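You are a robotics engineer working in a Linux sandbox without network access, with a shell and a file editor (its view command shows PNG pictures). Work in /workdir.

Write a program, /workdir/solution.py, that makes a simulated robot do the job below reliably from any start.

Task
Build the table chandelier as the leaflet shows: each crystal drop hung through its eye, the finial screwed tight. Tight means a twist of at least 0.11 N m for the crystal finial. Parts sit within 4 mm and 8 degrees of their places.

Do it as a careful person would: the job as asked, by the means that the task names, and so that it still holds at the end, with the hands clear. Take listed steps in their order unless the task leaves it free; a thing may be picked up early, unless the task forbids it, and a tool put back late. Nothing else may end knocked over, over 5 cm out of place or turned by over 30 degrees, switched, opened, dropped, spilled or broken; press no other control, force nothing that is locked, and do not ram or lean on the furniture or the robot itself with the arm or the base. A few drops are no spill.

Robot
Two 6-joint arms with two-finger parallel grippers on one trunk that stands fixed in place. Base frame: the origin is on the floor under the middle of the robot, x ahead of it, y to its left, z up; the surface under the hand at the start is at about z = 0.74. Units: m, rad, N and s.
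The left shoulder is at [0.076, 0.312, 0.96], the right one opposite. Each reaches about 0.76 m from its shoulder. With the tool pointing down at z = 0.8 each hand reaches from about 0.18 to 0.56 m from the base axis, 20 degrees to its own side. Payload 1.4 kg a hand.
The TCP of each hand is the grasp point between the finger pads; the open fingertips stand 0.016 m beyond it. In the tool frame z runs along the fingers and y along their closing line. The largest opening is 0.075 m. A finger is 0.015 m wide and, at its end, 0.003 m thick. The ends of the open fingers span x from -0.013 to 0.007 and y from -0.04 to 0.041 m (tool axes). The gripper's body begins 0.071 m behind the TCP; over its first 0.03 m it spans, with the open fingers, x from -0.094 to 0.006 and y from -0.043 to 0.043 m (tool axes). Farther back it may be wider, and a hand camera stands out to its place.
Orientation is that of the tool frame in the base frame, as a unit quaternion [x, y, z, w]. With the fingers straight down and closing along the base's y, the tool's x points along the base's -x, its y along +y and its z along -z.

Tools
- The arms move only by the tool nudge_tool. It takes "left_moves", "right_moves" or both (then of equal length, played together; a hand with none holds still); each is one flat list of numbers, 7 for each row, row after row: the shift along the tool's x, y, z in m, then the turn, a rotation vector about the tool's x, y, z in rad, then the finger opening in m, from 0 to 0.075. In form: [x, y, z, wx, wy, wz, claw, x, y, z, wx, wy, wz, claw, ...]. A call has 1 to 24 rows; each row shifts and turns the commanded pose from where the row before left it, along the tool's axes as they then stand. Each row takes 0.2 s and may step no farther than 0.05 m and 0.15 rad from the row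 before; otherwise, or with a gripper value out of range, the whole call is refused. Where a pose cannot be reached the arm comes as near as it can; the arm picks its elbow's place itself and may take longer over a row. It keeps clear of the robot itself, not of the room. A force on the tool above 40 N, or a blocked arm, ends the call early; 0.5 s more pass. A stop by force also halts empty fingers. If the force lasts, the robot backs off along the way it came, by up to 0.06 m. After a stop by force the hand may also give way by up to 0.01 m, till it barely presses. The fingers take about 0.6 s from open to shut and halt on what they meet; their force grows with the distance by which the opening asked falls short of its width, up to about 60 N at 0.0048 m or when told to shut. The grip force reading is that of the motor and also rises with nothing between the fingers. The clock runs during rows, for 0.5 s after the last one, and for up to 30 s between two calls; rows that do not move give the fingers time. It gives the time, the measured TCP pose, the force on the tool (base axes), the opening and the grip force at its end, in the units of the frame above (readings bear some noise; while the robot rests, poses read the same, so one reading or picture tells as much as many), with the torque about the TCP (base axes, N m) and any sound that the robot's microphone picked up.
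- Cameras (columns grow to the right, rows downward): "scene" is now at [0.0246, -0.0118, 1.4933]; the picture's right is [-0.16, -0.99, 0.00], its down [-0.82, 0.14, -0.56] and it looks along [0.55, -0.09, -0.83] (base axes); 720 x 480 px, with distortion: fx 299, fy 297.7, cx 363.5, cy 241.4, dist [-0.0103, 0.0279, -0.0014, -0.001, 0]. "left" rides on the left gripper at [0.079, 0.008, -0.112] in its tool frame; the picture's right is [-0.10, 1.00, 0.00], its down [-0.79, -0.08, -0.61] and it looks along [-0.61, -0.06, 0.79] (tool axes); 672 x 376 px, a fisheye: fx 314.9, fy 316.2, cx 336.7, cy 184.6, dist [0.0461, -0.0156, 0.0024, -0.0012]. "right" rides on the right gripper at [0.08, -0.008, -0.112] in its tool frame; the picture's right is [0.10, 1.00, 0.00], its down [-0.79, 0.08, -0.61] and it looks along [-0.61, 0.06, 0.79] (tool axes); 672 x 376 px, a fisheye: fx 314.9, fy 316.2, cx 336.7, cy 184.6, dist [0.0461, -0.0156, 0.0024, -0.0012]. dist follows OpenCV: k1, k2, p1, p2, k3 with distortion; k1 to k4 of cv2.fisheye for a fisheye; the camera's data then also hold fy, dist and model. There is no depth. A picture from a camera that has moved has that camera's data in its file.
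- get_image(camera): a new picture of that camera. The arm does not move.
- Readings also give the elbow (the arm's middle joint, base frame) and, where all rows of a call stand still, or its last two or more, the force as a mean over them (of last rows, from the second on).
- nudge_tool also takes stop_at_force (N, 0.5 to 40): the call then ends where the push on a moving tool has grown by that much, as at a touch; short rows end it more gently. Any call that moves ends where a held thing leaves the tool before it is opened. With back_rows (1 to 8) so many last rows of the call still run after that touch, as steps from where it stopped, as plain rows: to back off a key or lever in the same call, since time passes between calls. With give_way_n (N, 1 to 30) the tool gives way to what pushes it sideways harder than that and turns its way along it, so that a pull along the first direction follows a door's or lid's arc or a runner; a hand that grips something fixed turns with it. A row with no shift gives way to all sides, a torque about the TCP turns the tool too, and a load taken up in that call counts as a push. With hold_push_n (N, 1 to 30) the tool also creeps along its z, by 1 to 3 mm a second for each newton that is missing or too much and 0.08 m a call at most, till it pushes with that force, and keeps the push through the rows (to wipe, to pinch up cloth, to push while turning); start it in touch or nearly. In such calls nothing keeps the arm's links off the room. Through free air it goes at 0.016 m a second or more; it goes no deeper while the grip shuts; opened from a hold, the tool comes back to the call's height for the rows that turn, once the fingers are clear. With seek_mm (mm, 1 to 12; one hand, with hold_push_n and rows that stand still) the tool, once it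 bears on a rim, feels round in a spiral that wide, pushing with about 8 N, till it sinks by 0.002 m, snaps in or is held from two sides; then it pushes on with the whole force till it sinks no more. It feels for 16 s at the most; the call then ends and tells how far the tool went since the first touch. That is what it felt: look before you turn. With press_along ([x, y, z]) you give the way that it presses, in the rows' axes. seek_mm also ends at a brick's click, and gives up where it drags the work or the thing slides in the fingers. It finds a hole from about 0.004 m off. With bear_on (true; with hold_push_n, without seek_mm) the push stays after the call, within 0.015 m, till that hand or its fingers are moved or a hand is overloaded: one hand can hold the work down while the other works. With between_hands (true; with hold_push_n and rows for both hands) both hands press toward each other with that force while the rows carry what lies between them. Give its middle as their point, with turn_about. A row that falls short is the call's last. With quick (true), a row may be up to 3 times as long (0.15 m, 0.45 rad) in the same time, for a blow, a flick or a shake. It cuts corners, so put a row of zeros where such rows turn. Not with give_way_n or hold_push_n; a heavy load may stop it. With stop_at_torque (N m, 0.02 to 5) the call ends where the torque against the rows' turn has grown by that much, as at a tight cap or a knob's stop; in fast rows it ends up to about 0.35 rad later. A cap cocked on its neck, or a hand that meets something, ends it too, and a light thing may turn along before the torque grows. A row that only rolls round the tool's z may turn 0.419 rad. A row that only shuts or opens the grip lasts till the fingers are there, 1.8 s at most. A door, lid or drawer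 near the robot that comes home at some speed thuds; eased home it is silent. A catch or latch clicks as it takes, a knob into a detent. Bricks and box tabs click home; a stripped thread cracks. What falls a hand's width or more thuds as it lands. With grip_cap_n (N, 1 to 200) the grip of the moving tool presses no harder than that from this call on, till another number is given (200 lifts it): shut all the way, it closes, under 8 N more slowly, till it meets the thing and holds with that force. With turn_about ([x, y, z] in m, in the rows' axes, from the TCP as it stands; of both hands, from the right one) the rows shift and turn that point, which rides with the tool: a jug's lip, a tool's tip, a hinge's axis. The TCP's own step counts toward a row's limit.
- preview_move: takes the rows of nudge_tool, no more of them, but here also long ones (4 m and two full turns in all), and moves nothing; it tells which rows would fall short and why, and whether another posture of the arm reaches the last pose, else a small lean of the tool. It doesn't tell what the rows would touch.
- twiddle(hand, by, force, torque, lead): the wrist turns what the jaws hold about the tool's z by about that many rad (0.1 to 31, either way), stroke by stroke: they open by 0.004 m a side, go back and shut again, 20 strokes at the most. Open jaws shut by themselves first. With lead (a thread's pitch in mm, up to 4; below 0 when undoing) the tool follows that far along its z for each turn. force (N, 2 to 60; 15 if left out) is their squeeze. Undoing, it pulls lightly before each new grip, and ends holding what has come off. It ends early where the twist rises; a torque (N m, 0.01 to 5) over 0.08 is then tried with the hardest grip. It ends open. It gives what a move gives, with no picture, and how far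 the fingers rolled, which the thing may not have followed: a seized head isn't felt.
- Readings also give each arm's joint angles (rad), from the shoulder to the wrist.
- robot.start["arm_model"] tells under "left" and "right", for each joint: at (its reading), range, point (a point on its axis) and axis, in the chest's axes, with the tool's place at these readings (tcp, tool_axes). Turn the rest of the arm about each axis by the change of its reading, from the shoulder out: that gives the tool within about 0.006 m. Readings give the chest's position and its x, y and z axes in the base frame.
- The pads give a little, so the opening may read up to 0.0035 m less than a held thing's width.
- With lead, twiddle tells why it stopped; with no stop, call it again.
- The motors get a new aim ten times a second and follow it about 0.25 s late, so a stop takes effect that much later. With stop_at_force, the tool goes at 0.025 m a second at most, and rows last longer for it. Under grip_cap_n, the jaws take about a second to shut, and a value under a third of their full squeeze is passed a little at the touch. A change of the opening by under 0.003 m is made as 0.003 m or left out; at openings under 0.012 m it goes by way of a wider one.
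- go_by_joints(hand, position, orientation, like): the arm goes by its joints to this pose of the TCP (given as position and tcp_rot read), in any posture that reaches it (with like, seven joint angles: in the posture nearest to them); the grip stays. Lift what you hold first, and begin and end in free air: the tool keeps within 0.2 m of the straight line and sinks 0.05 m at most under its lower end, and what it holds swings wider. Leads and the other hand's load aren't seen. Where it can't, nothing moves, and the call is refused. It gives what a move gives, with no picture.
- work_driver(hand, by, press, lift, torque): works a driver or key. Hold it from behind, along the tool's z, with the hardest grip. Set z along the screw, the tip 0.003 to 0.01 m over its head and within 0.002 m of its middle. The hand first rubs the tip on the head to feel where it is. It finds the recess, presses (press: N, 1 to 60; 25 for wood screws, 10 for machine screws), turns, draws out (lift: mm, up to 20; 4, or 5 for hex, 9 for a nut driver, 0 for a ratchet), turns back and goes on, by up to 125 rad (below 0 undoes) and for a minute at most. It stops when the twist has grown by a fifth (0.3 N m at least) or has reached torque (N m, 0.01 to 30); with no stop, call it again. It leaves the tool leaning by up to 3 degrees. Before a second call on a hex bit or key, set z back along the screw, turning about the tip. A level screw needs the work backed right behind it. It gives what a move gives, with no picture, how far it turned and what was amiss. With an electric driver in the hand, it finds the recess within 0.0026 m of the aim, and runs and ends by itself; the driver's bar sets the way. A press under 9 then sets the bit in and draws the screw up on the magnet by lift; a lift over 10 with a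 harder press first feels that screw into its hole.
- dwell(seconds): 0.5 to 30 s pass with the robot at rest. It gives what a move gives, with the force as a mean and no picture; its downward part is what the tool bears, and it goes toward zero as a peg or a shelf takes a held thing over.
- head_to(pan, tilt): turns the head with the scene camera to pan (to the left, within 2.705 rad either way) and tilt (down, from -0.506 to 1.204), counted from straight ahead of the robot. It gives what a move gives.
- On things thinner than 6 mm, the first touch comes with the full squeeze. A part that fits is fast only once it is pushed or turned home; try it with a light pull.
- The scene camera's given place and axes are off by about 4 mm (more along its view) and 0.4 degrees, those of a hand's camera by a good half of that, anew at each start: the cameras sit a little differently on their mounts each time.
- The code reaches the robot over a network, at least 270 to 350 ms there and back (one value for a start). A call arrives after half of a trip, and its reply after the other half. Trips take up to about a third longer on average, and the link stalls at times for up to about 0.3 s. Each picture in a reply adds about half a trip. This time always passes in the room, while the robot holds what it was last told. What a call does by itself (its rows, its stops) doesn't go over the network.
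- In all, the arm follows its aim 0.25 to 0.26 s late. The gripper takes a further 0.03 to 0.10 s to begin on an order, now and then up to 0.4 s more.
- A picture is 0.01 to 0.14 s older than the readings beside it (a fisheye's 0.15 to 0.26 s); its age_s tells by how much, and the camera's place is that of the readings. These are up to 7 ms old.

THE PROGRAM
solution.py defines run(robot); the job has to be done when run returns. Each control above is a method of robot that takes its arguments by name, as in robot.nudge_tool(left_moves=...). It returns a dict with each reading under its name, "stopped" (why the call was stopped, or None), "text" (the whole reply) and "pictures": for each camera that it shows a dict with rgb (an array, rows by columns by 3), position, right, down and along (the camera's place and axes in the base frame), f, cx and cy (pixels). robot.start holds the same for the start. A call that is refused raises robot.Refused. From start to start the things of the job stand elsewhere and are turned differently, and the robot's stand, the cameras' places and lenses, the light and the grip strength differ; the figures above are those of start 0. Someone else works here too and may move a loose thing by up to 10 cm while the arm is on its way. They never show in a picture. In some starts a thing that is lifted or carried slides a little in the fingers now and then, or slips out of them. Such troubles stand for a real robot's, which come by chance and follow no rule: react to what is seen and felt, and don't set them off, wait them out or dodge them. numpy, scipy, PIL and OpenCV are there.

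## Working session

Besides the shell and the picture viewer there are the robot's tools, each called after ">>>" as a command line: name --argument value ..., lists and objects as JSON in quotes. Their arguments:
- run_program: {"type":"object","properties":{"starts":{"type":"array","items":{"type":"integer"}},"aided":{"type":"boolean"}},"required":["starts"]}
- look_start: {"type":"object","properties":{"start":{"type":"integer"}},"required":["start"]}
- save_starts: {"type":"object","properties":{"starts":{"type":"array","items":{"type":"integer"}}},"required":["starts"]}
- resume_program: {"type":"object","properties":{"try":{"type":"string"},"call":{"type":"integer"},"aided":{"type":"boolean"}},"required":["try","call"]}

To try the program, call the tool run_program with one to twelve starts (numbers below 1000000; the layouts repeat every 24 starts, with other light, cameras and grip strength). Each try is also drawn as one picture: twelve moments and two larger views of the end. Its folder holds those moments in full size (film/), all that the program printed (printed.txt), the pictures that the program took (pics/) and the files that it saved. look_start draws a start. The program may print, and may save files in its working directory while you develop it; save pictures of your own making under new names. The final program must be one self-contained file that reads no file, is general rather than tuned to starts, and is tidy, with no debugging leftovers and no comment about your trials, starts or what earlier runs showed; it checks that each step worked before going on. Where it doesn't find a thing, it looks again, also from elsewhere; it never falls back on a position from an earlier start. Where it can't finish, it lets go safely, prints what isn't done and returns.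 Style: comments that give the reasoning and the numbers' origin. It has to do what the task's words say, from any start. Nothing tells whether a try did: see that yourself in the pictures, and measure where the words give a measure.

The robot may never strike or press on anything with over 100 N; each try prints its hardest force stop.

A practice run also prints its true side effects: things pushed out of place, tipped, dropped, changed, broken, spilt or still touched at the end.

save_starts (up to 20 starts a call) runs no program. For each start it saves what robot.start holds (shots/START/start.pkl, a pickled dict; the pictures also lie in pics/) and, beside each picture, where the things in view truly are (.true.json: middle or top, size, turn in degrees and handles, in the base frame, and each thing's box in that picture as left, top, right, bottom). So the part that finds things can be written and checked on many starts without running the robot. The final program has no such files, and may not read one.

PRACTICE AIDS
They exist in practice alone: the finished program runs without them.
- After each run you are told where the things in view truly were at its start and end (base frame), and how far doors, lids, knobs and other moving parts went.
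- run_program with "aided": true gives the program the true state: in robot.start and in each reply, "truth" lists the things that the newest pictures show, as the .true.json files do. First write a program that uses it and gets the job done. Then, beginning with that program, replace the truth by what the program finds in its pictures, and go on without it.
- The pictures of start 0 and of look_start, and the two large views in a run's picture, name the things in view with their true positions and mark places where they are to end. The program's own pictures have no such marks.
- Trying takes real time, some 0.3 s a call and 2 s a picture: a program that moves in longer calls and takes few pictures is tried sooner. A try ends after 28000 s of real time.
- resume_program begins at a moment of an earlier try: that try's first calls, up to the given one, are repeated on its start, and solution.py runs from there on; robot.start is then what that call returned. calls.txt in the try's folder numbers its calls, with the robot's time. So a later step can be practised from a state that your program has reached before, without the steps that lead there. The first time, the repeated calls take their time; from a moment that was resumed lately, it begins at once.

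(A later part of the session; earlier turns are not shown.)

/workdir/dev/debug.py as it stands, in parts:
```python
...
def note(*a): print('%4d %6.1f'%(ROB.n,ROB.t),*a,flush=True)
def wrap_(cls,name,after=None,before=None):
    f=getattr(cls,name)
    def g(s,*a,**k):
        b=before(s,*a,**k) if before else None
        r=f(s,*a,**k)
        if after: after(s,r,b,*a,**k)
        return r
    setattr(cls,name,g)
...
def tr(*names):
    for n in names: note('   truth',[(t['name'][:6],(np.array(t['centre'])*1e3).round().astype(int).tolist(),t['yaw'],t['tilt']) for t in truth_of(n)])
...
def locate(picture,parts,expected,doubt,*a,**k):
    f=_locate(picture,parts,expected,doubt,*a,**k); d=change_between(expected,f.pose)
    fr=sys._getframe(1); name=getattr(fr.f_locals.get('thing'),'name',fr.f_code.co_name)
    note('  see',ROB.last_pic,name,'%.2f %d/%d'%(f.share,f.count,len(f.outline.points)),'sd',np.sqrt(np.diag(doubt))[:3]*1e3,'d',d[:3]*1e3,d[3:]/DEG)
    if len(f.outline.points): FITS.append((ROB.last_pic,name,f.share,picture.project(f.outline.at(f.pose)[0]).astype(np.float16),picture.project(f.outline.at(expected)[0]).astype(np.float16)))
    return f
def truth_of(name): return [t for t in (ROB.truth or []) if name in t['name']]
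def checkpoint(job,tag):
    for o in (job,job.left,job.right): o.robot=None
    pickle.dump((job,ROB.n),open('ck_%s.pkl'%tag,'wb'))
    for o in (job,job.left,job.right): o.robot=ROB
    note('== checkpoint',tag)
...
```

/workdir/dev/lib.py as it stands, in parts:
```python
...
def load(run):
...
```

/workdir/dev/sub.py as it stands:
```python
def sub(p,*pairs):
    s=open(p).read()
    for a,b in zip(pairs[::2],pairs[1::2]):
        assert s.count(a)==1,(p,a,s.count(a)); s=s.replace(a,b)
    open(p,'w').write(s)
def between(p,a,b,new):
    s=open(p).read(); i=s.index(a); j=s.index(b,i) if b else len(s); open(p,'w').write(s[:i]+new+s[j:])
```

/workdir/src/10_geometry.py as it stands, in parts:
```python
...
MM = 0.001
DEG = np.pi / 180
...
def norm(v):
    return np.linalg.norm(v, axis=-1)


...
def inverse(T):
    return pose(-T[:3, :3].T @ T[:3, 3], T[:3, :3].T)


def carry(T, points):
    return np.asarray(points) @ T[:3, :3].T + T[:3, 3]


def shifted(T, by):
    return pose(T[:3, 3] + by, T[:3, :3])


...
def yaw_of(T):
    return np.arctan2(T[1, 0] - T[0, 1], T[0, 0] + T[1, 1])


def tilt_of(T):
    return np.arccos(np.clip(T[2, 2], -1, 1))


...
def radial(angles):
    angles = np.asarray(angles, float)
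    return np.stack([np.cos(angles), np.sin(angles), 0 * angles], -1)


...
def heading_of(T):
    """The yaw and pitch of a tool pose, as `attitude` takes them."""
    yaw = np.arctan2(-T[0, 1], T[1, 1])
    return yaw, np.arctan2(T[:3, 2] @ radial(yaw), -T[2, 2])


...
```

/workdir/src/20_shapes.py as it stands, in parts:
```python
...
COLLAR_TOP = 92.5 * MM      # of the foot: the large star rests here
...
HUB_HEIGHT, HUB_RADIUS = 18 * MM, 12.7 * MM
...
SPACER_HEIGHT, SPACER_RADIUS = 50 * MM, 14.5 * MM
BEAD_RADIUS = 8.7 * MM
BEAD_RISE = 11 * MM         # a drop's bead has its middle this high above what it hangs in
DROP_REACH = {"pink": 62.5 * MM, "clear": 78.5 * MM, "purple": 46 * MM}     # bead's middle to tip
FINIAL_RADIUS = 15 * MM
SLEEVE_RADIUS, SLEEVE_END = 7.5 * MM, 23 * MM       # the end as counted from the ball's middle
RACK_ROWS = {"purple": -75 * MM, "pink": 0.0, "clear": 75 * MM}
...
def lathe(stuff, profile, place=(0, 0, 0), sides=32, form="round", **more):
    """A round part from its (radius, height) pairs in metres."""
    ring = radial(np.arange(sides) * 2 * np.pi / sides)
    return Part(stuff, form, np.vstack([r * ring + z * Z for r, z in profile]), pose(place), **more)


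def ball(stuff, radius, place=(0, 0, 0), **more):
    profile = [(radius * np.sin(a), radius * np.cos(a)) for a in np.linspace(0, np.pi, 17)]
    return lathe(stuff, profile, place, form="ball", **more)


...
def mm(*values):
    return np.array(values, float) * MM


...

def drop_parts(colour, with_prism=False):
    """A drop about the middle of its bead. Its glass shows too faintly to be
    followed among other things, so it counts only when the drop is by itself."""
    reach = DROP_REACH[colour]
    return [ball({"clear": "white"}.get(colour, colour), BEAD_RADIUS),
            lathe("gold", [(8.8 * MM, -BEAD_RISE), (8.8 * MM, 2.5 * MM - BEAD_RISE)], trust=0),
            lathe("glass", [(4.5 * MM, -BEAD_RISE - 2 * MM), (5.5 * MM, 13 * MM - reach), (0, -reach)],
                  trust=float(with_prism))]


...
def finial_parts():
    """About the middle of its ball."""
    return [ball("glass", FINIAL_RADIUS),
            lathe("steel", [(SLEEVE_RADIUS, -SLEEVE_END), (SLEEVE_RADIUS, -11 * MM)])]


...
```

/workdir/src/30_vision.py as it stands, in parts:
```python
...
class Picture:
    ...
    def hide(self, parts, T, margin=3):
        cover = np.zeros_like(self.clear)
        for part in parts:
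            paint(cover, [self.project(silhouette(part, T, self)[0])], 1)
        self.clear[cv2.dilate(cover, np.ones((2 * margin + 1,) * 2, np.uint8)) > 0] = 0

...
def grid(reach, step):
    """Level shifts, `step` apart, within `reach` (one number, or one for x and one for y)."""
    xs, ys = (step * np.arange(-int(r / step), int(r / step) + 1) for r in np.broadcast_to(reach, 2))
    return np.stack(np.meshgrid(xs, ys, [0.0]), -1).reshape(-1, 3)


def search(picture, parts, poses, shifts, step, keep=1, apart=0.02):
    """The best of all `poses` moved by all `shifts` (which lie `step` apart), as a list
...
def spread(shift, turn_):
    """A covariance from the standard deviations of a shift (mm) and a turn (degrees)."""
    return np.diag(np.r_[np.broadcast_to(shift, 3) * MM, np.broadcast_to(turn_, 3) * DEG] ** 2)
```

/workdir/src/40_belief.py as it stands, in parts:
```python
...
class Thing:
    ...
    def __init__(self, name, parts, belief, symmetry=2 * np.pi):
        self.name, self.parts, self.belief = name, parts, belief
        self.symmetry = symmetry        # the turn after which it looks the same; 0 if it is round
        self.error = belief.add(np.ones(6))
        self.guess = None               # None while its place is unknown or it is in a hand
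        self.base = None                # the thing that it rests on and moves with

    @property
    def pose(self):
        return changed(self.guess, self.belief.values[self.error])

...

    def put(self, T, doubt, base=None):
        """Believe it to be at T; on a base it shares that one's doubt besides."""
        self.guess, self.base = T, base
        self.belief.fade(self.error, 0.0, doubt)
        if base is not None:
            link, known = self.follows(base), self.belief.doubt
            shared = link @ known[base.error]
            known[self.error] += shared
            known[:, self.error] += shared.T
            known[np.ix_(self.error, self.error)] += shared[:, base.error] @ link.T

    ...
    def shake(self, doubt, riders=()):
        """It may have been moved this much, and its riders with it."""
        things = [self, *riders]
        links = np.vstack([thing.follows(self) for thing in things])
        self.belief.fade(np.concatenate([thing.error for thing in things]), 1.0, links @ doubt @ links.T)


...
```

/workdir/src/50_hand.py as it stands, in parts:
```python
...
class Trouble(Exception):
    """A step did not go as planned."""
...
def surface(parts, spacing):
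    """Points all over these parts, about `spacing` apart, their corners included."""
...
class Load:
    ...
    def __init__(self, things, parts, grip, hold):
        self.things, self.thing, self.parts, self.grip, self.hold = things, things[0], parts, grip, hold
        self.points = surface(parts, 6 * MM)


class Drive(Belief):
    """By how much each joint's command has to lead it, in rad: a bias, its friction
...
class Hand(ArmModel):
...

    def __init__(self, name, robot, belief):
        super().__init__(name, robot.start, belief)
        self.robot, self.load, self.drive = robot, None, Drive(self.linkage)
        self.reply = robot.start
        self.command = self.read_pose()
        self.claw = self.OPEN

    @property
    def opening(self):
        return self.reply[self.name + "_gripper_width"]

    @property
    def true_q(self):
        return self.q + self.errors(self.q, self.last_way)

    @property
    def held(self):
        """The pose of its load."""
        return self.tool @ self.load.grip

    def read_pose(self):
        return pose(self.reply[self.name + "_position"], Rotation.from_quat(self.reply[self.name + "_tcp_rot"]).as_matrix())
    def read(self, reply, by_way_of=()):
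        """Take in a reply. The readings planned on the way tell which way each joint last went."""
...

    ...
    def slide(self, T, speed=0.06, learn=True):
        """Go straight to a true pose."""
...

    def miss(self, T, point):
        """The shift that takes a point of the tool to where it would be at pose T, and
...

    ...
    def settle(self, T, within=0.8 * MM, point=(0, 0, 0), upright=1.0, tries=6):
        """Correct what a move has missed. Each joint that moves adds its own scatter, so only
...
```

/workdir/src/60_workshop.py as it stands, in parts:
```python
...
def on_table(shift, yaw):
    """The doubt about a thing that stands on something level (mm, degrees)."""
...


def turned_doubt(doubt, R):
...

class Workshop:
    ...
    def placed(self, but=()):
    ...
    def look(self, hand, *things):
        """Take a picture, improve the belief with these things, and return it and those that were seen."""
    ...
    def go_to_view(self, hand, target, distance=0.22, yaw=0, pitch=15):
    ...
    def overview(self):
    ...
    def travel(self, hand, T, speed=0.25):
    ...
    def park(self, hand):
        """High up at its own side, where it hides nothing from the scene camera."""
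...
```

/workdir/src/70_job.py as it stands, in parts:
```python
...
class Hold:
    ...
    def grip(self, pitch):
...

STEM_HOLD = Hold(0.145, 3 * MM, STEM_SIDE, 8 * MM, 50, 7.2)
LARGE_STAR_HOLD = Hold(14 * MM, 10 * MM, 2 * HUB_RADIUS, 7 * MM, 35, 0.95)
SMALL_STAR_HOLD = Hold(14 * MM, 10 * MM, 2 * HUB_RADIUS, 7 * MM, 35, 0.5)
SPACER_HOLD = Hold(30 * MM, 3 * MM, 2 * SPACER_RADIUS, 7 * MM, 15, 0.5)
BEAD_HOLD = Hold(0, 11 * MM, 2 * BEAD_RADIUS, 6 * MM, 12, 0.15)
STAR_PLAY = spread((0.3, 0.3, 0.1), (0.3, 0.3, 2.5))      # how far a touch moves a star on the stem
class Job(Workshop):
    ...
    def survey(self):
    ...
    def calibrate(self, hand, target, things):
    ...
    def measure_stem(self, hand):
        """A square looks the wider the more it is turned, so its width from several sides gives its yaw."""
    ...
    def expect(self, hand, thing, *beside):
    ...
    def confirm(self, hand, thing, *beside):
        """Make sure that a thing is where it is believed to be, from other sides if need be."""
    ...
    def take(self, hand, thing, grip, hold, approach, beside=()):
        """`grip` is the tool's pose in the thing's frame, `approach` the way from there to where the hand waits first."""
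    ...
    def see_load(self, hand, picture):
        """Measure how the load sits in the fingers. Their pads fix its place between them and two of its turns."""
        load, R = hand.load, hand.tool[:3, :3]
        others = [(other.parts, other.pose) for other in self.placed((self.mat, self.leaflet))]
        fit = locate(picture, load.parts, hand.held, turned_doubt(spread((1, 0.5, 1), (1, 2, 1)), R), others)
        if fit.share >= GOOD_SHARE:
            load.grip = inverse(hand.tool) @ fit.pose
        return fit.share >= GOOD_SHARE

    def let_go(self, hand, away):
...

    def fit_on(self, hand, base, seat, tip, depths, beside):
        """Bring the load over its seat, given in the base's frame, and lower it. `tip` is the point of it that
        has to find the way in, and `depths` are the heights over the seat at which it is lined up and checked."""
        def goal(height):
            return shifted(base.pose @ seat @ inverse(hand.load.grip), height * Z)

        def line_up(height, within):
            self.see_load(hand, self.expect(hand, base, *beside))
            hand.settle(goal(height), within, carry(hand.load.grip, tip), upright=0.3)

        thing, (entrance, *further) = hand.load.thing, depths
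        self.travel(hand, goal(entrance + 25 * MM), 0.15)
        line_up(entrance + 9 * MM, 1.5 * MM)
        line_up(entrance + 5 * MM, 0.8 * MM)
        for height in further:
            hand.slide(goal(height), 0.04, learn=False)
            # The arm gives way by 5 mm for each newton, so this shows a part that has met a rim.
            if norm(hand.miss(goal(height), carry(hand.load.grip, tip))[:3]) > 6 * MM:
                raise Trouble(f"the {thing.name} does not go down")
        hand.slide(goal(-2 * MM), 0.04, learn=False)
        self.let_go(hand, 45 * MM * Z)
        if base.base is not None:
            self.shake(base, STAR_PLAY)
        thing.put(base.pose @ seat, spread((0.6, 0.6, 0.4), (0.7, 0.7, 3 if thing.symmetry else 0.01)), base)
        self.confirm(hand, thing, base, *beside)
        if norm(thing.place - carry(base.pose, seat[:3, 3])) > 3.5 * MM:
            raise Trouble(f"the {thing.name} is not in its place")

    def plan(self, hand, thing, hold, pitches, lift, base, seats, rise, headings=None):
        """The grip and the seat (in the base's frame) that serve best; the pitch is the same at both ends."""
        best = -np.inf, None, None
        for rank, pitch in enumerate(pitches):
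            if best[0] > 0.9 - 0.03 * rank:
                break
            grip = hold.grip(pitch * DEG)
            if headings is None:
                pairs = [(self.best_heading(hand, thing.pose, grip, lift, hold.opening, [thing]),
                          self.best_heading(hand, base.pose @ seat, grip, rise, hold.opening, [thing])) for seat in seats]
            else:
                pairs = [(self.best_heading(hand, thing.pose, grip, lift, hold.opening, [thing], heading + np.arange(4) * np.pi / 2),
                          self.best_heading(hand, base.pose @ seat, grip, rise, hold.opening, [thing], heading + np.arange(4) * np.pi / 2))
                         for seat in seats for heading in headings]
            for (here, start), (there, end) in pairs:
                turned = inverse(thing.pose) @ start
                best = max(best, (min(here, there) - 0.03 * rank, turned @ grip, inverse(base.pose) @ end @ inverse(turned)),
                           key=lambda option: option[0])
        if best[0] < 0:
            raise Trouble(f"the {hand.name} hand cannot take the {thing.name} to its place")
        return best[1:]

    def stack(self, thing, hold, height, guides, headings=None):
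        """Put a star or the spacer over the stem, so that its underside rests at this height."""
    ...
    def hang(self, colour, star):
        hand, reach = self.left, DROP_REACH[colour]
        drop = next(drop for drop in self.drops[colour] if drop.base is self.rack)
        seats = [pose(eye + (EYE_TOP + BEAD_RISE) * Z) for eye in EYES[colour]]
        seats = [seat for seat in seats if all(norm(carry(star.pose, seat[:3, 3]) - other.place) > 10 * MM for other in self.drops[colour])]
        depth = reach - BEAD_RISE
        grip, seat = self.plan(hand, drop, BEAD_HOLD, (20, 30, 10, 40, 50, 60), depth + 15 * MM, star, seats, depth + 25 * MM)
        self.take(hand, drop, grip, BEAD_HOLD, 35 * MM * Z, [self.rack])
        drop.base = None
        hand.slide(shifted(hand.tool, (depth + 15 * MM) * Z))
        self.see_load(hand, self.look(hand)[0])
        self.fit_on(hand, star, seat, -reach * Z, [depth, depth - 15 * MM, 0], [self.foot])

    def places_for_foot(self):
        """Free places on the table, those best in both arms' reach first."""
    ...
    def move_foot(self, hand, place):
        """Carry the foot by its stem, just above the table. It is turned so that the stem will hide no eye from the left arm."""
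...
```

View /workdir/view/a.png

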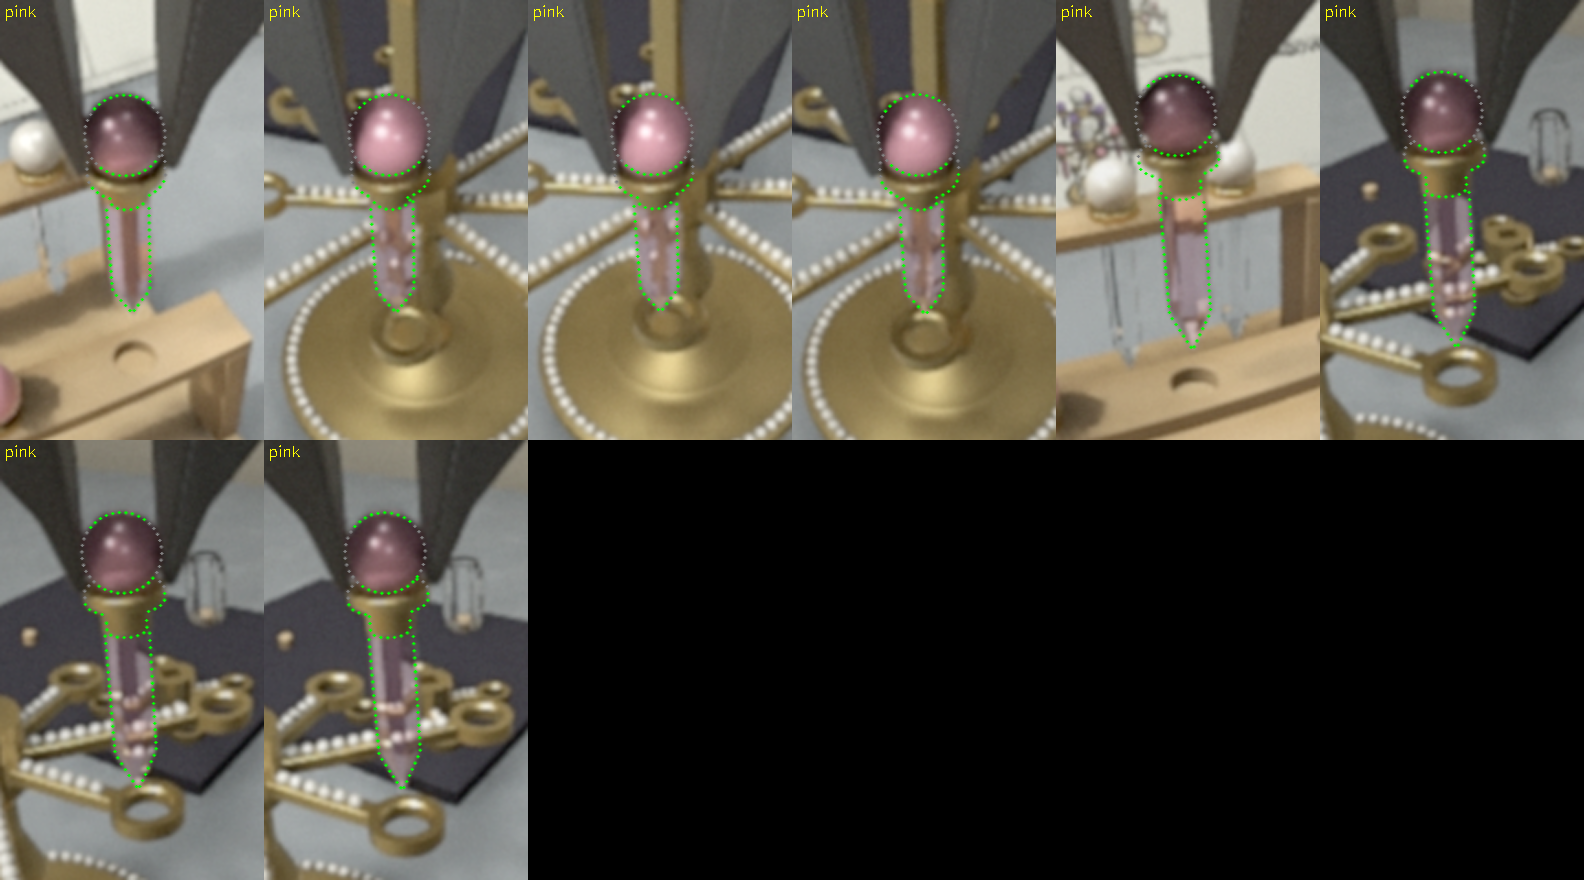

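```bash
cd /workdir; cat > /tmp/e.py <<'E'
exec(open('dev/sub.py').read())
sub('src/20_shapes.py',
'''FINIAL_RADIUS = 15 * MM
SLEEVE_RADIUS, SLEEVE_END = 7.5 * MM, 23 * MM ''','''FINIAL_RADIUS = 15.2 * MM
SLEEVE_RADIUS, SLEEVE_END = 9.2 * MM, 24.7 * MM ''',
'''            lathe("gold", [(8.8 * MM, -BEAD_RISE), (8.8 * MM, 2.5 * MM - BEAD_RISE)], trust=0),
            lathe("glass", [(4.5 * MM, -BEAD_RISE - 2 * MM), (5.5 * MM, 13 * MM - reach), (0, -reach)],
                  trust=float(with_prism))]''',
'''            lathe("gold", [(8.8 * MM, -BEAD_RISE), (8.8 * MM, 2.5 * MM - BEAD_RISE)], trust=float(alone)),
            lathe("gold", [(4.5 * MM, -BEAD_RISE), (4.5 * MM, -18 * MM)], trust=float(alone)),
            lathe("glass", [(5 * MM, -18 * MM), (5 * MM, 12 * MM - reach), (0, -reach)], trust=0.5 * alone)]''',
'''def drop_parts(colour, with_prism=False):
    """A drop about the middle of its bead. Its glass shows too faintly to be
    followed among other things, so it counts only when the drop is by itself."""''',
'''def drop_parts(colour, alone=False):
    """A drop about the middle of its bead. While it hangs in something, only the bead shows well."""''',
'''    return [ball({"clear": "white"}.get(colour, colour), BEAD_RADIUS),''',
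'''    return [ball({"clear": "white"}.get(colour, colour), BEAD_RADIUS, trust=1 - 0.5 * alone),''',
'''(SLEEVE_RADIUS, -11 * MM)])]''','''(SLEEVE_RADIUS, -12 * MM)])]''')
sub('src/40_belief.py',
'''        self.base = None                # the thing that it rests on and moves with
''','''        self.base = None                # the thing that it rests on and moves with
        self.seat = None                # once it is built in: its proper pose in that one's frame
''',
'''    def put(self, T, doubt, base=None):
        """Believe''','''    @property
    def home(self):
        """Its pose if it, and all below it, stood in the middle of their play."""
        return self.pose if self.seat is None else self.base.home @ self.seat

    def put(self, T, doubt, base=None):
        """Believe''')
sub('src/50_hand.py',
'''        self.points = surface(parts, 6 * MM)


class Drive''','''        self.taken = grip       # as it was gripped, or last found to have slid to
        self.points = surface(parts, 6 * MM)


class Drive''')
sub('src/70_job.py',
'STEM_SIDE, 8 * MM, 50, 7.2)','STEM_SIDE, 8 * MM, 200, 7.2)',
'6 * MM, 12, 0.15)','6 * MM, 45, 0.15)',
'''        fit = locate(picture, load.parts, hand.held, turned_doubt(spread((1, 0.5, 1), (1, 2, 1)), R), others)
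''','''        fit = locate(picture, load.parts, hand.tool @ load.taken, turned_doubt(spread((1, 0.5, 1), (1, 2, 1)), R), others)
''',
'''        self.take(hand, drop, grip, BEAD_HOLD, 35 * MM * Z, [self.rack])
        drop.base = None
        hand.slide(shifted(hand.tool, (depth + 15 * MM) * Z))
        self.see_load(hand, self.look(hand)[0])
        self.fit_on(hand, star, seat, -reach * Z, [depth, depth - 15 * MM, 0], [self.foot])
''','''        self.take(hand, drop, grip, BEAD_HOLD, 35 * MM * Z, [self.rack])
        drop.base, hand.load.parts = None, drop_parts(colour, alone=True)
        hand.slide(shifted(hand.tool, (depth + 15 * MM) * Z), 0.025)
        self.see_load(hand, self.look(hand)[0])
        self.fit_on(hand, star, seat, -reach * Z, [depth, depth - 11 * MM, 0], [self.foot], short=1.5 * MM)
''')
between('src/70_job.py','    def fit_on(','    def plan(','''    def fit_on(self, hand, base, seat, tip, depths, beside, short=0.0):
        """Bring the load over its seat, given in the base's frame, and lower it. `tip` is the point of it that
        has to find the way in, and `depths` are the heights over the seat at which it is lined up and checked."""
        def goal(height, where=None):
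            T = (base.pose if where is None else where) @ seat @ inverse(hand.load.grip)
            return shifted(T, height * Z - (height > 0) * short * radial(heading_of(T)[0]))

        def line_up(height, within):
            self.see_load(hand, self.expect(hand, base, *beside))
            hand.settle(goal(height), within, carry(hand.load.grip, tip), upright=0.3)

        thing, (entrance, *further) = hand.load.thing, depths
        self.travel(hand, goal(entrance + 25 * MM), 0.15)
        line_up(entrance + 9 * MM, 1.5 * MM)
        line_up(entrance + 5 * MM, 0.8 * MM)
        for height in further:
            T = goal(height, None if height else base.home)
            hand.slide(T, 0.01 if height else 0.025, learn=False)
            # The arm gives way by 5 mm for each newton, so this shows a part that has met a rim.
            if norm(hand.miss(T, carry(hand.load.grip, tip))[:3]) > 6 * MM:
                raise Trouble(f"the {thing.name} does not go down")
        hand.slide(goal(-2 * MM, base.home), 0.025, learn=False)
        self.let_go(hand, 45 * MM * Z)
        if base.base is not None:
            self.shake(base, STAR_PLAY)
        thing.put(base.pose @ seat, spread((0.6, 0.6, 0.4), (0.7, 0.7, 3 if thing.symmetry else 0.01)), base)
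        self.confirm(hand, thing, base, *beside)
        if norm(thing.place - carry(base.pose, seat[:3, 3])) > 3.5 * MM:
            raise Trouble(f"the {thing.name} is not in its place")
        thing.seat = seat

''')
E
python /tmp/e.py
python - <<'E'
exec(open('/workdir/dev/sub.py').read())
sub('/workdir/dev/debug.py','''def truth_of(name):''','''def _inhand(s,r,b,hand,*a,**k):
    t=truth_of(hand.load.thing.name.split()[0]) if hand.load else None
    if t:
        t=min(t,key=lambda t:norm(np.array(t['centre'])-hand.held[:3,3]))
        note('   inhand',t['name'][:8],carry(inverse(hand.tool),t['centre'])*1e3,'tilt',t['tilt'],'believed',hand.load.grip[:3,3]*1e3,'tilt %.1f'%(tilt_of(hand.held)/DEG),'open',hand.opening)
wrap_(Job,'see_load',_inhand)
def truth_of(name):''')
E
cat > dev/x5.py <<'E'
def closeups(j):
    pic=j.overview(); peg=carry(j.mat.pose,mm(-100,-70,10))
    for t in (j.large_star,j.small_star,j.spacer): pic.hide(t.parts,t.pose,4)
    sh=grid(0.16,2*MM); sh=sh[peg[0]+sh[:,0]>j.table_edge+0.025]
    return search(pic,finial_parts()[:1],[pose(peg+8*MM*Z)],sh,2*MM)[0][1]
def experiment(robot):
    j=Job(robot); j.survey(); note('edge',j.table_edge,[(t.name,(t.place*1e3).round()) for t in j.placed() if 'drop' not in t.name])
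    F=closeups(j); j.finial.put(F,on_table(8,0.01))
    j.calibrate(j.right,(j.large_star.place+j.small_star.place)/2,[j.large_star,j.small_star,j.mat,j.spacer,j.foot])
    s,w,y=j.measure_stem(j.right); note('stem',s/DEG,w*1e3,y/DEG); tr('foot')
    checkpoint(j,'a')
    j.move_foot(j.right,j.places_for_foot()[0]); note(j.foot.place*1e3,yaw_of(j.foot.pose)/DEG); tr('foot')
    checkpoint(j,'b')
    j.stack(j.large_star,LARGE_STAR_HOLD,COLLAR_TOP,[],np.arange(3)*30*DEG); tr('foot','large')
    j.park(j.right)
    j.calibrate(j.left,j.rack.place+0.06*Z,[j.rack,j.foot,j.large_star])
    for v in ((0.24,30,30),(0.22,-30,30),(0.2,0,15)):
        j.go_to_view(j.left,j.large_star.place,*v); j.expect(j.left,j.large_star,j.foot)
    checkpoint(j,'c')
    for c in ('pink','clear'):
        for k in range(4): j.hang(c,j.large_star); tr('large'); checkpoint(j,c+str(k))
        tr(c)
    j.park(j.left)
    j.stack(j.spacer,SPACER_HOLD,COLLAR_TOP+HUB_HEIGHT,[j.large_star]); tr('spacer'); checkpoint(j,'d')
    j.stack(j.small_star,SMALL_STAR_HOLD,COLLAR_TOP+HUB_HEIGHT+SPACER_HEIGHT,[j.large_star],np.arange(3)*30*DEG); tr('small'); 
    j.park(j.right); checkpoint(j,'e')
    for k in range(4): j.hang('purple',j.small_star); tr('small'); checkpoint(j,'purple'+str(k))
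    j.park(j.left); checkpoint(j,'f'); tr('purple')
E
dev/build.sh x5.py
```

```text
(no output)
```

>>> run_program --starts '[8,4,1,2,5,17]' --aided true

```text
start 8: the program ran to its end; ended at 631 s after 275 calls; force stops 0; side effects: cd long1 is still touched; picture: runs/019_start8/film.png
truly, at the start (base frame, m): chandelier foot middle [0.468, 0.005, 0.835], turned -15.0 degrees; large star middle [0.503, -0.228, 0.759], turned -26.0 degrees; crystal spacer middle [0.447, -0.343, 0.775], turned -71.0 degrees; small star middle [0.374, -0.254, 0.759], turned -26.0 degrees; clear crystal drop middle [0.589, 0.294, 0.804], turned -114.0 degrees; clear crystal drop middle [0.571, 0.253, 0.804], turned -114.0 degrees; clear crystal drop middle [0.553, 0.213, 0.804], turned -114.0 degrees; clear crystal drop middle [0.535, 0.173, 0.804], turned -114.0 degrees; pink crystal drop middle [0.521, 0.324, 0.796], turned -114.0 degrees; pink crystal drop middle [0.503, 0.284, 0.796], turned -114.0 degrees; pink crystal drop middle [0.485, 0.244, 0.796], turned -114.0 degrees; pink crystal drop middle [0.467, 0.204, 0.796], turned -114.0 degrees; purple crystal drop middle [0.452, 0.355, 0.788], turned -114.0 degrees; purple crystal drop middle [0.434, 0.315, 0.788], turned -114.0 degrees; purple crystal drop middle [0.416, 0.275, 0.788], turned -114.0 degrees; purple crystal drop middle [0.398, 0.235, 0.788], turned -114.0 degrees
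truly, at the end (base frame, m): chandelier foot middle [0.316, -0.037, 0.835], turned -34.0 degrees; large star middle [0.316, -0.037, 0.844], turned -33.0 degrees; crystal spacer middle [0.447, -0.343, 0.775], turned -71.0 degrees; small star middle [0.374, -0.254, 0.759], turned -26.0 degrees; clear crystal drop middle [0.377, -0.078, 0.908], turned -158.0 degrees; clear crystal drop middle [0.253, 0.004, 0.816], turned -159.0 degrees; clear crystal drop middle [0.357, 0.026, 0.816], turned -140.0 degrees; pink crystal drop middle [0.369, -0.026, 0.824], turned -104.0 degrees; pink crystal drop middle [0.264, -0.048, 0.824], turned 175.0 degrees; pink crystal drop middle [0.327, -0.09, 0.824], turned 178.0 degrees; pink crystal drop middle [0.305, 0.015, 0.824], turned -168.0 degrees; purple crystal drop middle [0.416, 0.275, 0.788], turned -114.0 degrees; purple crystal drop middle [0.398, 0.235, 0.788], turned -114.0 degrees; crystal finial middle [0.388, -0.364, 0.769], turned -71.0 degrees; star stand middle [0.458, -0.267, 0.749], turned -71.0 degrees; drop stand middle [0.494, 0.264, 0.784], turned -114.0 degrees
END Lost('the large star is not where it was believed to be') calls 275 pics 79 t 630.3 cpu 41

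start 4: the program ran to its end; ended at 675 s after 294 calls; force stops 0; side effects: none; picture: runs/019_start4/film.png
truly, at the start (base frame, m): chandelier foot middle [0.593, 0.012, 0.835], turned -127.0 degrees; large star middle [0.616, -0.249, 0.759], turned -41.0 degrees; crystal spacer middle [0.533, -0.346, 0.775], turned -86.0 degrees; small star middle [0.485, -0.241, 0.759], turned -41.0 degrees; clear crystal drop middle [0.613, 0.345, 0.804], turned -79.0 degrees; clear crystal drop middle [0.621, 0.302, 0.804], turned -79.0 degrees; clear crystal drop middle [0.63, 0.258, 0.804], turned -79.0 degrees; clear crystal drop middle [0.638, 0.215, 0.804], turned -79.0 degrees; pink crystal drop middle [0.54, 0.331, 0.796], turned -79.0 degrees; pink crystal drop middle [0.548, 0.288, 0.796], turned -79.0 degrees; pink crystal drop middle [0.556, 0.245, 0.796], turned -79.0 degrees; pink crystal drop middle [0.564, 0.201, 0.796], turned -79.0 degrees; purple crystal drop middle [0.466, 0.317, 0.788], turned -79.0 degrees; purple crystal drop middle [0.474, 0.274, 0.788], turned -79.0 degrees; purple crystal drop middle [0.482, 0.231, 0.788], turned -79.0 degrees; purple crystal drop middle [0.49, 0.188, 0.788], turned -79.0 degrees
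truly, at the end (base frame, m): chandelier foot middle [0.415, -0.059, 0.835], turned -117.0 degrees; large star middle [0.415, -0.059, 0.844], turned -26.0 degrees; crystal spacer middle [0.533, -0.346, 0.775], turned -86.0 degrees; small star middle [0.485, -0.241, 0.759], turned -41.0 degrees; clear crystal drop middle [0.613, 0.345, 0.804], turned -79.0 degrees; clear crystal drop middle [0.383, -0.127, 0.816], turned -131.0 degrees; clear crystal drop middle [0.449, 0.01, 0.816], turned -118.0 degrees; clear crystal drop middle [0.347, -0.027, 0.816], turned -117.0 degrees; pink crystal drop middle [0.434, -0.11, 0.824], turned -78.0 degrees; pink crystal drop middle [0.467, -0.041, 0.824], turned -155.0 degrees; pink crystal drop middle [0.365, -0.077, 0.824], turned -92.0 degrees; pink crystal drop middle [0.398, -0.008, 0.824], turned -128.0 degrees; purple crystal drop middle [0.466, 0.317, 0.788], turned -79.0 degrees; purple crystal drop middle [0.474, 0.274, 0.788], turned -79.0 degrees; purple crystal drop middle [0.482, 0.231, 0.788], turned -79.0 degrees; purple crystal drop middle [0.49, 0.188, 0.788], turned -79.0 degrees
END Lost('the clear drop is not where it was believed to be') calls 294 pics 79 t 674.8 cpu 42

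start 1: the program ran to its end; ended at 81 s after 37 calls; force stops 0; side effects: none; picture: runs/019_start1/film.png
truly, at the start (base frame, m): chandelier foot middle [0.512, -0.128, 0.835], turned -90.0 degrees; large star middle [0.573, -0.344, 0.759], turned -41.0 degrees; crystal spacer middle [0.489, -0.44, 0.775], turned -86.0 degrees; small star middle [0.442, -0.334, 0.759], turned -41.0 degrees; clear crystal drop middle [0.623, 0.128, 0.804], turned -116.0 degrees; clear crystal drop middle [0.604, 0.088, 0.804], turned -116.0 degrees; clear crystal drop middle [0.585, 0.048, 0.804], turned -116.0 degrees; clear crystal drop middle [0.566, 0.009, 0.804], turned -116.0 degrees; pink crystal drop middle [0.556, 0.16, 0.796], turned -116.0 degrees; pink crystal drop middle [0.537, 0.121, 0.796], turned -116.0 degrees; pink crystal drop middle [0.517, 0.081, 0.796], turned -116.0 degrees; pink crystal drop middle [0.498, 0.041, 0.796], turned -116.0 degrees; purple crystal drop middle [0.488, 0.193, 0.788], turned -116.0 degrees; purple crystal drop middle [0.469, 0.153, 0.788], turned -116.0 degrees; purple crystal drop middle [0.45, 0.114, 0.788], turned -116.0 degrees; purple crystal drop middle [0.431, 0.074, 0.788], turned -116.0 degrees
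truly, at the end (base frame, m): chandelier foot middle [0.609, -0.14, 0.835], turned -88.0 degrees; large star middle [0.573, -0.344, 0.759], turned -41.0 degrees; crystal spacer middle [0.489, -0.44, 0.775], turned -86.0 degrees; small star middle [0.442, -0.334, 0.759], turned -41.0 degrees; clear crystal drop middle [0.623, 0.128, 0.804], turned -116.0 degrees; clear crystal drop middle [0.604, 0.088, 0.804], turned -116.0 degrees; clear crystal drop middle [0.585, 0.048, 0.804], turned -116.0 degrees; clear crystal drop middle [0.566, 0.009, 0.804], turned -116.0 degrees; pink crystal drop middle [0.556, 0.16, 0.796], turned -116.0 degrees; pink crystal drop middle [0.537, 0.121, 0.796], turned -116.0 degrees; pink crystal drop middle [0.517, 0.081, 0.796], turned -116.0 degrees; pink crystal drop middle [0.498, 0.041, 0.796], turned -116.0 degrees; purple crystal drop middle [0.488, 0.193, 0.788], turned -116.0 degrees; purple crystal drop middle [0.469, 0.153, 0.788], turned -116.0 degrees; purple crystal drop middle [0.45, 0.114, 0.788], turned -116.0 degrees; purple crystal drop middle [0.431, 0.074, 0.788], turned -116.0 degrees
END Lost('the foot is not where it was believed to be') calls 37 pics 17 t 80.6 cpu 18

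start 2: the program ran to its end; ended at 632 s after 281 calls; force stops 0; side effects: cd long0 is still touched; picture: runs/019_start2/film.png
truly, at the start (base frame, m): chandelier foot middle [0.533, -0.117, 0.835], turned 40.0 degrees; large star middle [0.515, -0.338, 0.759], turned -41.0 degrees; crystal spacer middle [0.431, -0.433, 0.775], turned -86.0 degrees; small star middle [0.384, -0.328, 0.759], turned -41.0 degrees; clear crystal drop middle [0.54, 0.154, 0.804], turned -113.0 degrees; clear crystal drop middle [0.522, 0.113, 0.804], turned -113.0 degrees; clear crystal drop middle [0.505, 0.073, 0.804], turned -113.0 degrees; clear crystal drop middle [0.488, 0.032, 0.804], turned -113.0 degrees; pink crystal drop middle [0.47, 0.183, 0.796], turned -113.0 degrees; pink crystal drop middle [0.453, 0.142, 0.796], turned -113.0 degrees; pink crystal drop middle [0.436, 0.102, 0.796], turned -113.0 degrees; pink crystal drop middle [0.419, 0.061, 0.796], turned -113.0 degrees; purple crystal drop middle [0.401, 0.212, 0.788], turned -113.0 degrees; purple crystal drop middle [0.384, 0.172, 0.788], turned -113.0 degrees; purple crystal drop middle [0.367, 0.131, 0.788], turned -113.0 degrees; purple crystal drop middle [0.35, 0.091, 0.788], turned -113.0 degrees
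truly, at the end (base frame, m): chandelier foot middle [0.313, -0.056, 0.835], turned 55.0 degrees; large star middle [0.313, -0.057, 0.844], turned -35.0 degrees; crystal spacer middle [0.431, -0.433, 0.775], turned -86.0 degrees; small star middle [0.384, -0.328, 0.759], turned -41.0 degrees; clear crystal drop middle [0.375, -0.1, 0.908], turned -148.0 degrees; clear crystal drop middle [0.268, -0.118, 0.816], turned -154.0 degrees; clear crystal drop middle [0.252, -0.013, 0.816], turned -142.0 degrees; clear crystal drop middle [0.356, 0.006, 0.816], turned -123.0 degrees; pink crystal drop middle [0.367, -0.048, 0.824], turned -87.0 degrees; pink crystal drop middle [0.261, -0.065, 0.824], turned -165.0 degrees; pink crystal drop middle [0.322, -0.111, 0.824], turned -161.0 degrees; pink crystal drop middle [0.304, -0.004, 0.824], turned -147.0 degrees; purple crystal drop middle [0.401, 0.212, 0.788], turned -113.0 degrees; purple crystal drop middle [0.384, 0.172, 0.788], turned -113.0 degrees; purple crystal drop middle [0.367, 0.131, 0.788], turned -113.0 degrees; purple crystal drop middle [0.35, 0.091, 0.788], turned -113.0 degrees
END Lost('the large star is not where it was believed to be') calls 281 pics 84 t 631.2 cpu 43

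start 5: the program ran to its end; ended at 617 s after 273 calls; force stops 0; side effects: cd long1 is still touched; picture: runs/019_start5/film.png
truly, at the start (base frame, m): chandelier foot middle [0.513, 0.022, 0.835], turned 30.0 degrees; large star middle [0.55, -0.208, 0.759], turned -45.0 degrees; crystal spacer middle [0.46, -0.298, 0.775], turned -90.0 degrees; small star middle [0.42, -0.19, 0.759], turned -45.0 degrees; clear crystal drop middle [0.659, 0.296, 0.804], turned -113.0 degrees; clear crystal drop middle [0.642, 0.256, 0.804], turned -113.0 degrees; clear crystal drop middle [0.625, 0.215, 0.804], turned -113.0 degrees; clear crystal drop middle [0.607, 0.175, 0.804], turned -113.0 degrees; pink crystal drop middle [0.59, 0.326, 0.796], turned -113.0 degrees; pink crystal drop middle [0.573, 0.285, 0.796], turned -113.0 degrees; pink crystal drop middle [0.556, 0.245, 0.796], turned -113.0 degrees; pink crystal drop middle [0.538, 0.204, 0.796], turned -113.0 degrees; purple crystal drop middle [0.521, 0.355, 0.788], turned -113.0 degrees; purple crystal drop middle [0.504, 0.315, 0.788], turned -113.0 degrees; purple crystal drop middle [0.487, 0.274, 0.788], turned -113.0 degrees; purple crystal drop middle [0.469, 0.234, 0.788], turned -113.0 degrees
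truly, at the end (base frame, m): chandelier foot middle [0.37, -0.041, 0.835], turned 61.0 degrees; large star middle [0.37, -0.041, 0.844], turned -28.0 degrees; crystal spacer middle [0.46, -0.298, 0.775], turned -90.0 degrees; small star middle [0.42, -0.19, 0.759], turned -45.0 degrees; clear crystal drop middle [0.659, 0.296, 0.804], turned -113.0 degrees; clear crystal drop middle [0.334, -0.105, 0.907], turned -164.0 degrees; clear crystal drop middle [0.302, -0.006, 0.816], turned -155.0 degrees; clear crystal drop middle [0.405, 0.027, 0.816], turned -136.0 degrees; pink crystal drop middle [0.422, -0.024, 0.824], turned -107.0 degrees; pink crystal drop middle [0.319, -0.056, 0.824], turned -176.0 degrees; pink crystal drop middle [0.386, -0.093, 0.824], turned -174.0 degrees; pink crystal drop middle [0.354, 0.01, 0.824], turned -163.0 degrees; crystal finial middle [0.397, -0.365, 0.753], turned -88.0 degrees; star stand middle [0.495, -0.23, 0.749], turned -90.0 degrees
END Lost('the large star is not where it was believed to be') calls 273 pics 77 t 616.2 cpu 41

start 17: the program ran to its end; ended at 613 s after 272 calls; force stops 0; side effects: cd long1 is still touched; picture: runs/019_start17/film.png
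truly, at the start (base frame, m): chandelier foot middle [0.528, 0.093, 0.835], turned 1.0 degrees; large star middle [0.603, -0.166, 0.759], turned -57.0 degrees; crystal spacer middle [0.496, -0.235, 0.775], turned -102.0 degrees; small star middle [0.48, -0.121, 0.759], turned -57.0 degrees; clear crystal drop middle [0.601, 0.393, 0.804], turned -98.0 degrees; clear crystal drop middle [0.595, 0.349, 0.804], turned -98.0 degrees; clear crystal drop middle [0.589, 0.305, 0.804], turned -98.0 degrees; clear crystal drop middle [0.583, 0.262, 0.804], turned -98.0 degrees; pink crystal drop middle [0.526, 0.402, 0.796], turned -98.0 degrees; pink crystal drop middle [0.521, 0.359, 0.796], turned -98.0 degrees; pink crystal drop middle [0.515, 0.315, 0.796], turned -98.0 degrees; pink crystal drop middle [0.509, 0.272, 0.796], turned -98.0 degrees; purple crystal drop middle [0.452, 0.412, 0.788], turned -98.0 degrees; purple crystal drop middle [0.446, 0.369, 0.788], turned -98.0 degrees; purple crystal drop middle [0.441, 0.325, 0.788], turned -98.0 degrees; purple crystal drop middle [0.435, 0.281, 0.788], turned -98.0 degrees
truly, at the end (base frame, m): chandelier foot middle [0.418, 0.019, 0.835], turned -21.0 degrees; large star middle [0.418, 0.019, 0.844], turned -20.0 degrees; crystal spacer middle [0.496, -0.235, 0.775], turned -102.0 degrees; small star middle [0.48, -0.121, 0.759], turned -57.0 degrees; clear crystal drop middle [0.488, -0.007, 0.908], turned -139.0 degrees; clear crystal drop middle [0.347, 0.045, 0.816], turned -139.0 degrees; clear crystal drop middle [0.444, 0.091, 0.816], turned -119.0 degrees; pink crystal drop middle [0.467, 0.041, 0.824], turned 179.0 degrees; pink crystal drop middle [0.369, -0.003, 0.824], turned -120.0 degrees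; pink crystal drop middle [0.441, -0.03, 0.824], turned -159.0 degrees; pink crystal drop middle [0.396, 0.067, 0.824], turned -146.0 degrees; purple crystal drop middle [0.434, 0.282, 0.788], turned -98.0 degrees; crystal finial middle [0.435, -0.221, 0.769], turned -102.0 degrees; star stand middle [0.545, -0.176, 0.749], turned -102.0 degrees; drop stand middle [0.518, 0.337, 0.784], turned -98.0 degrees
END Lost('the large star is not where it was believed to be') calls 272 pics 77 t 612.2 cpu 39
```

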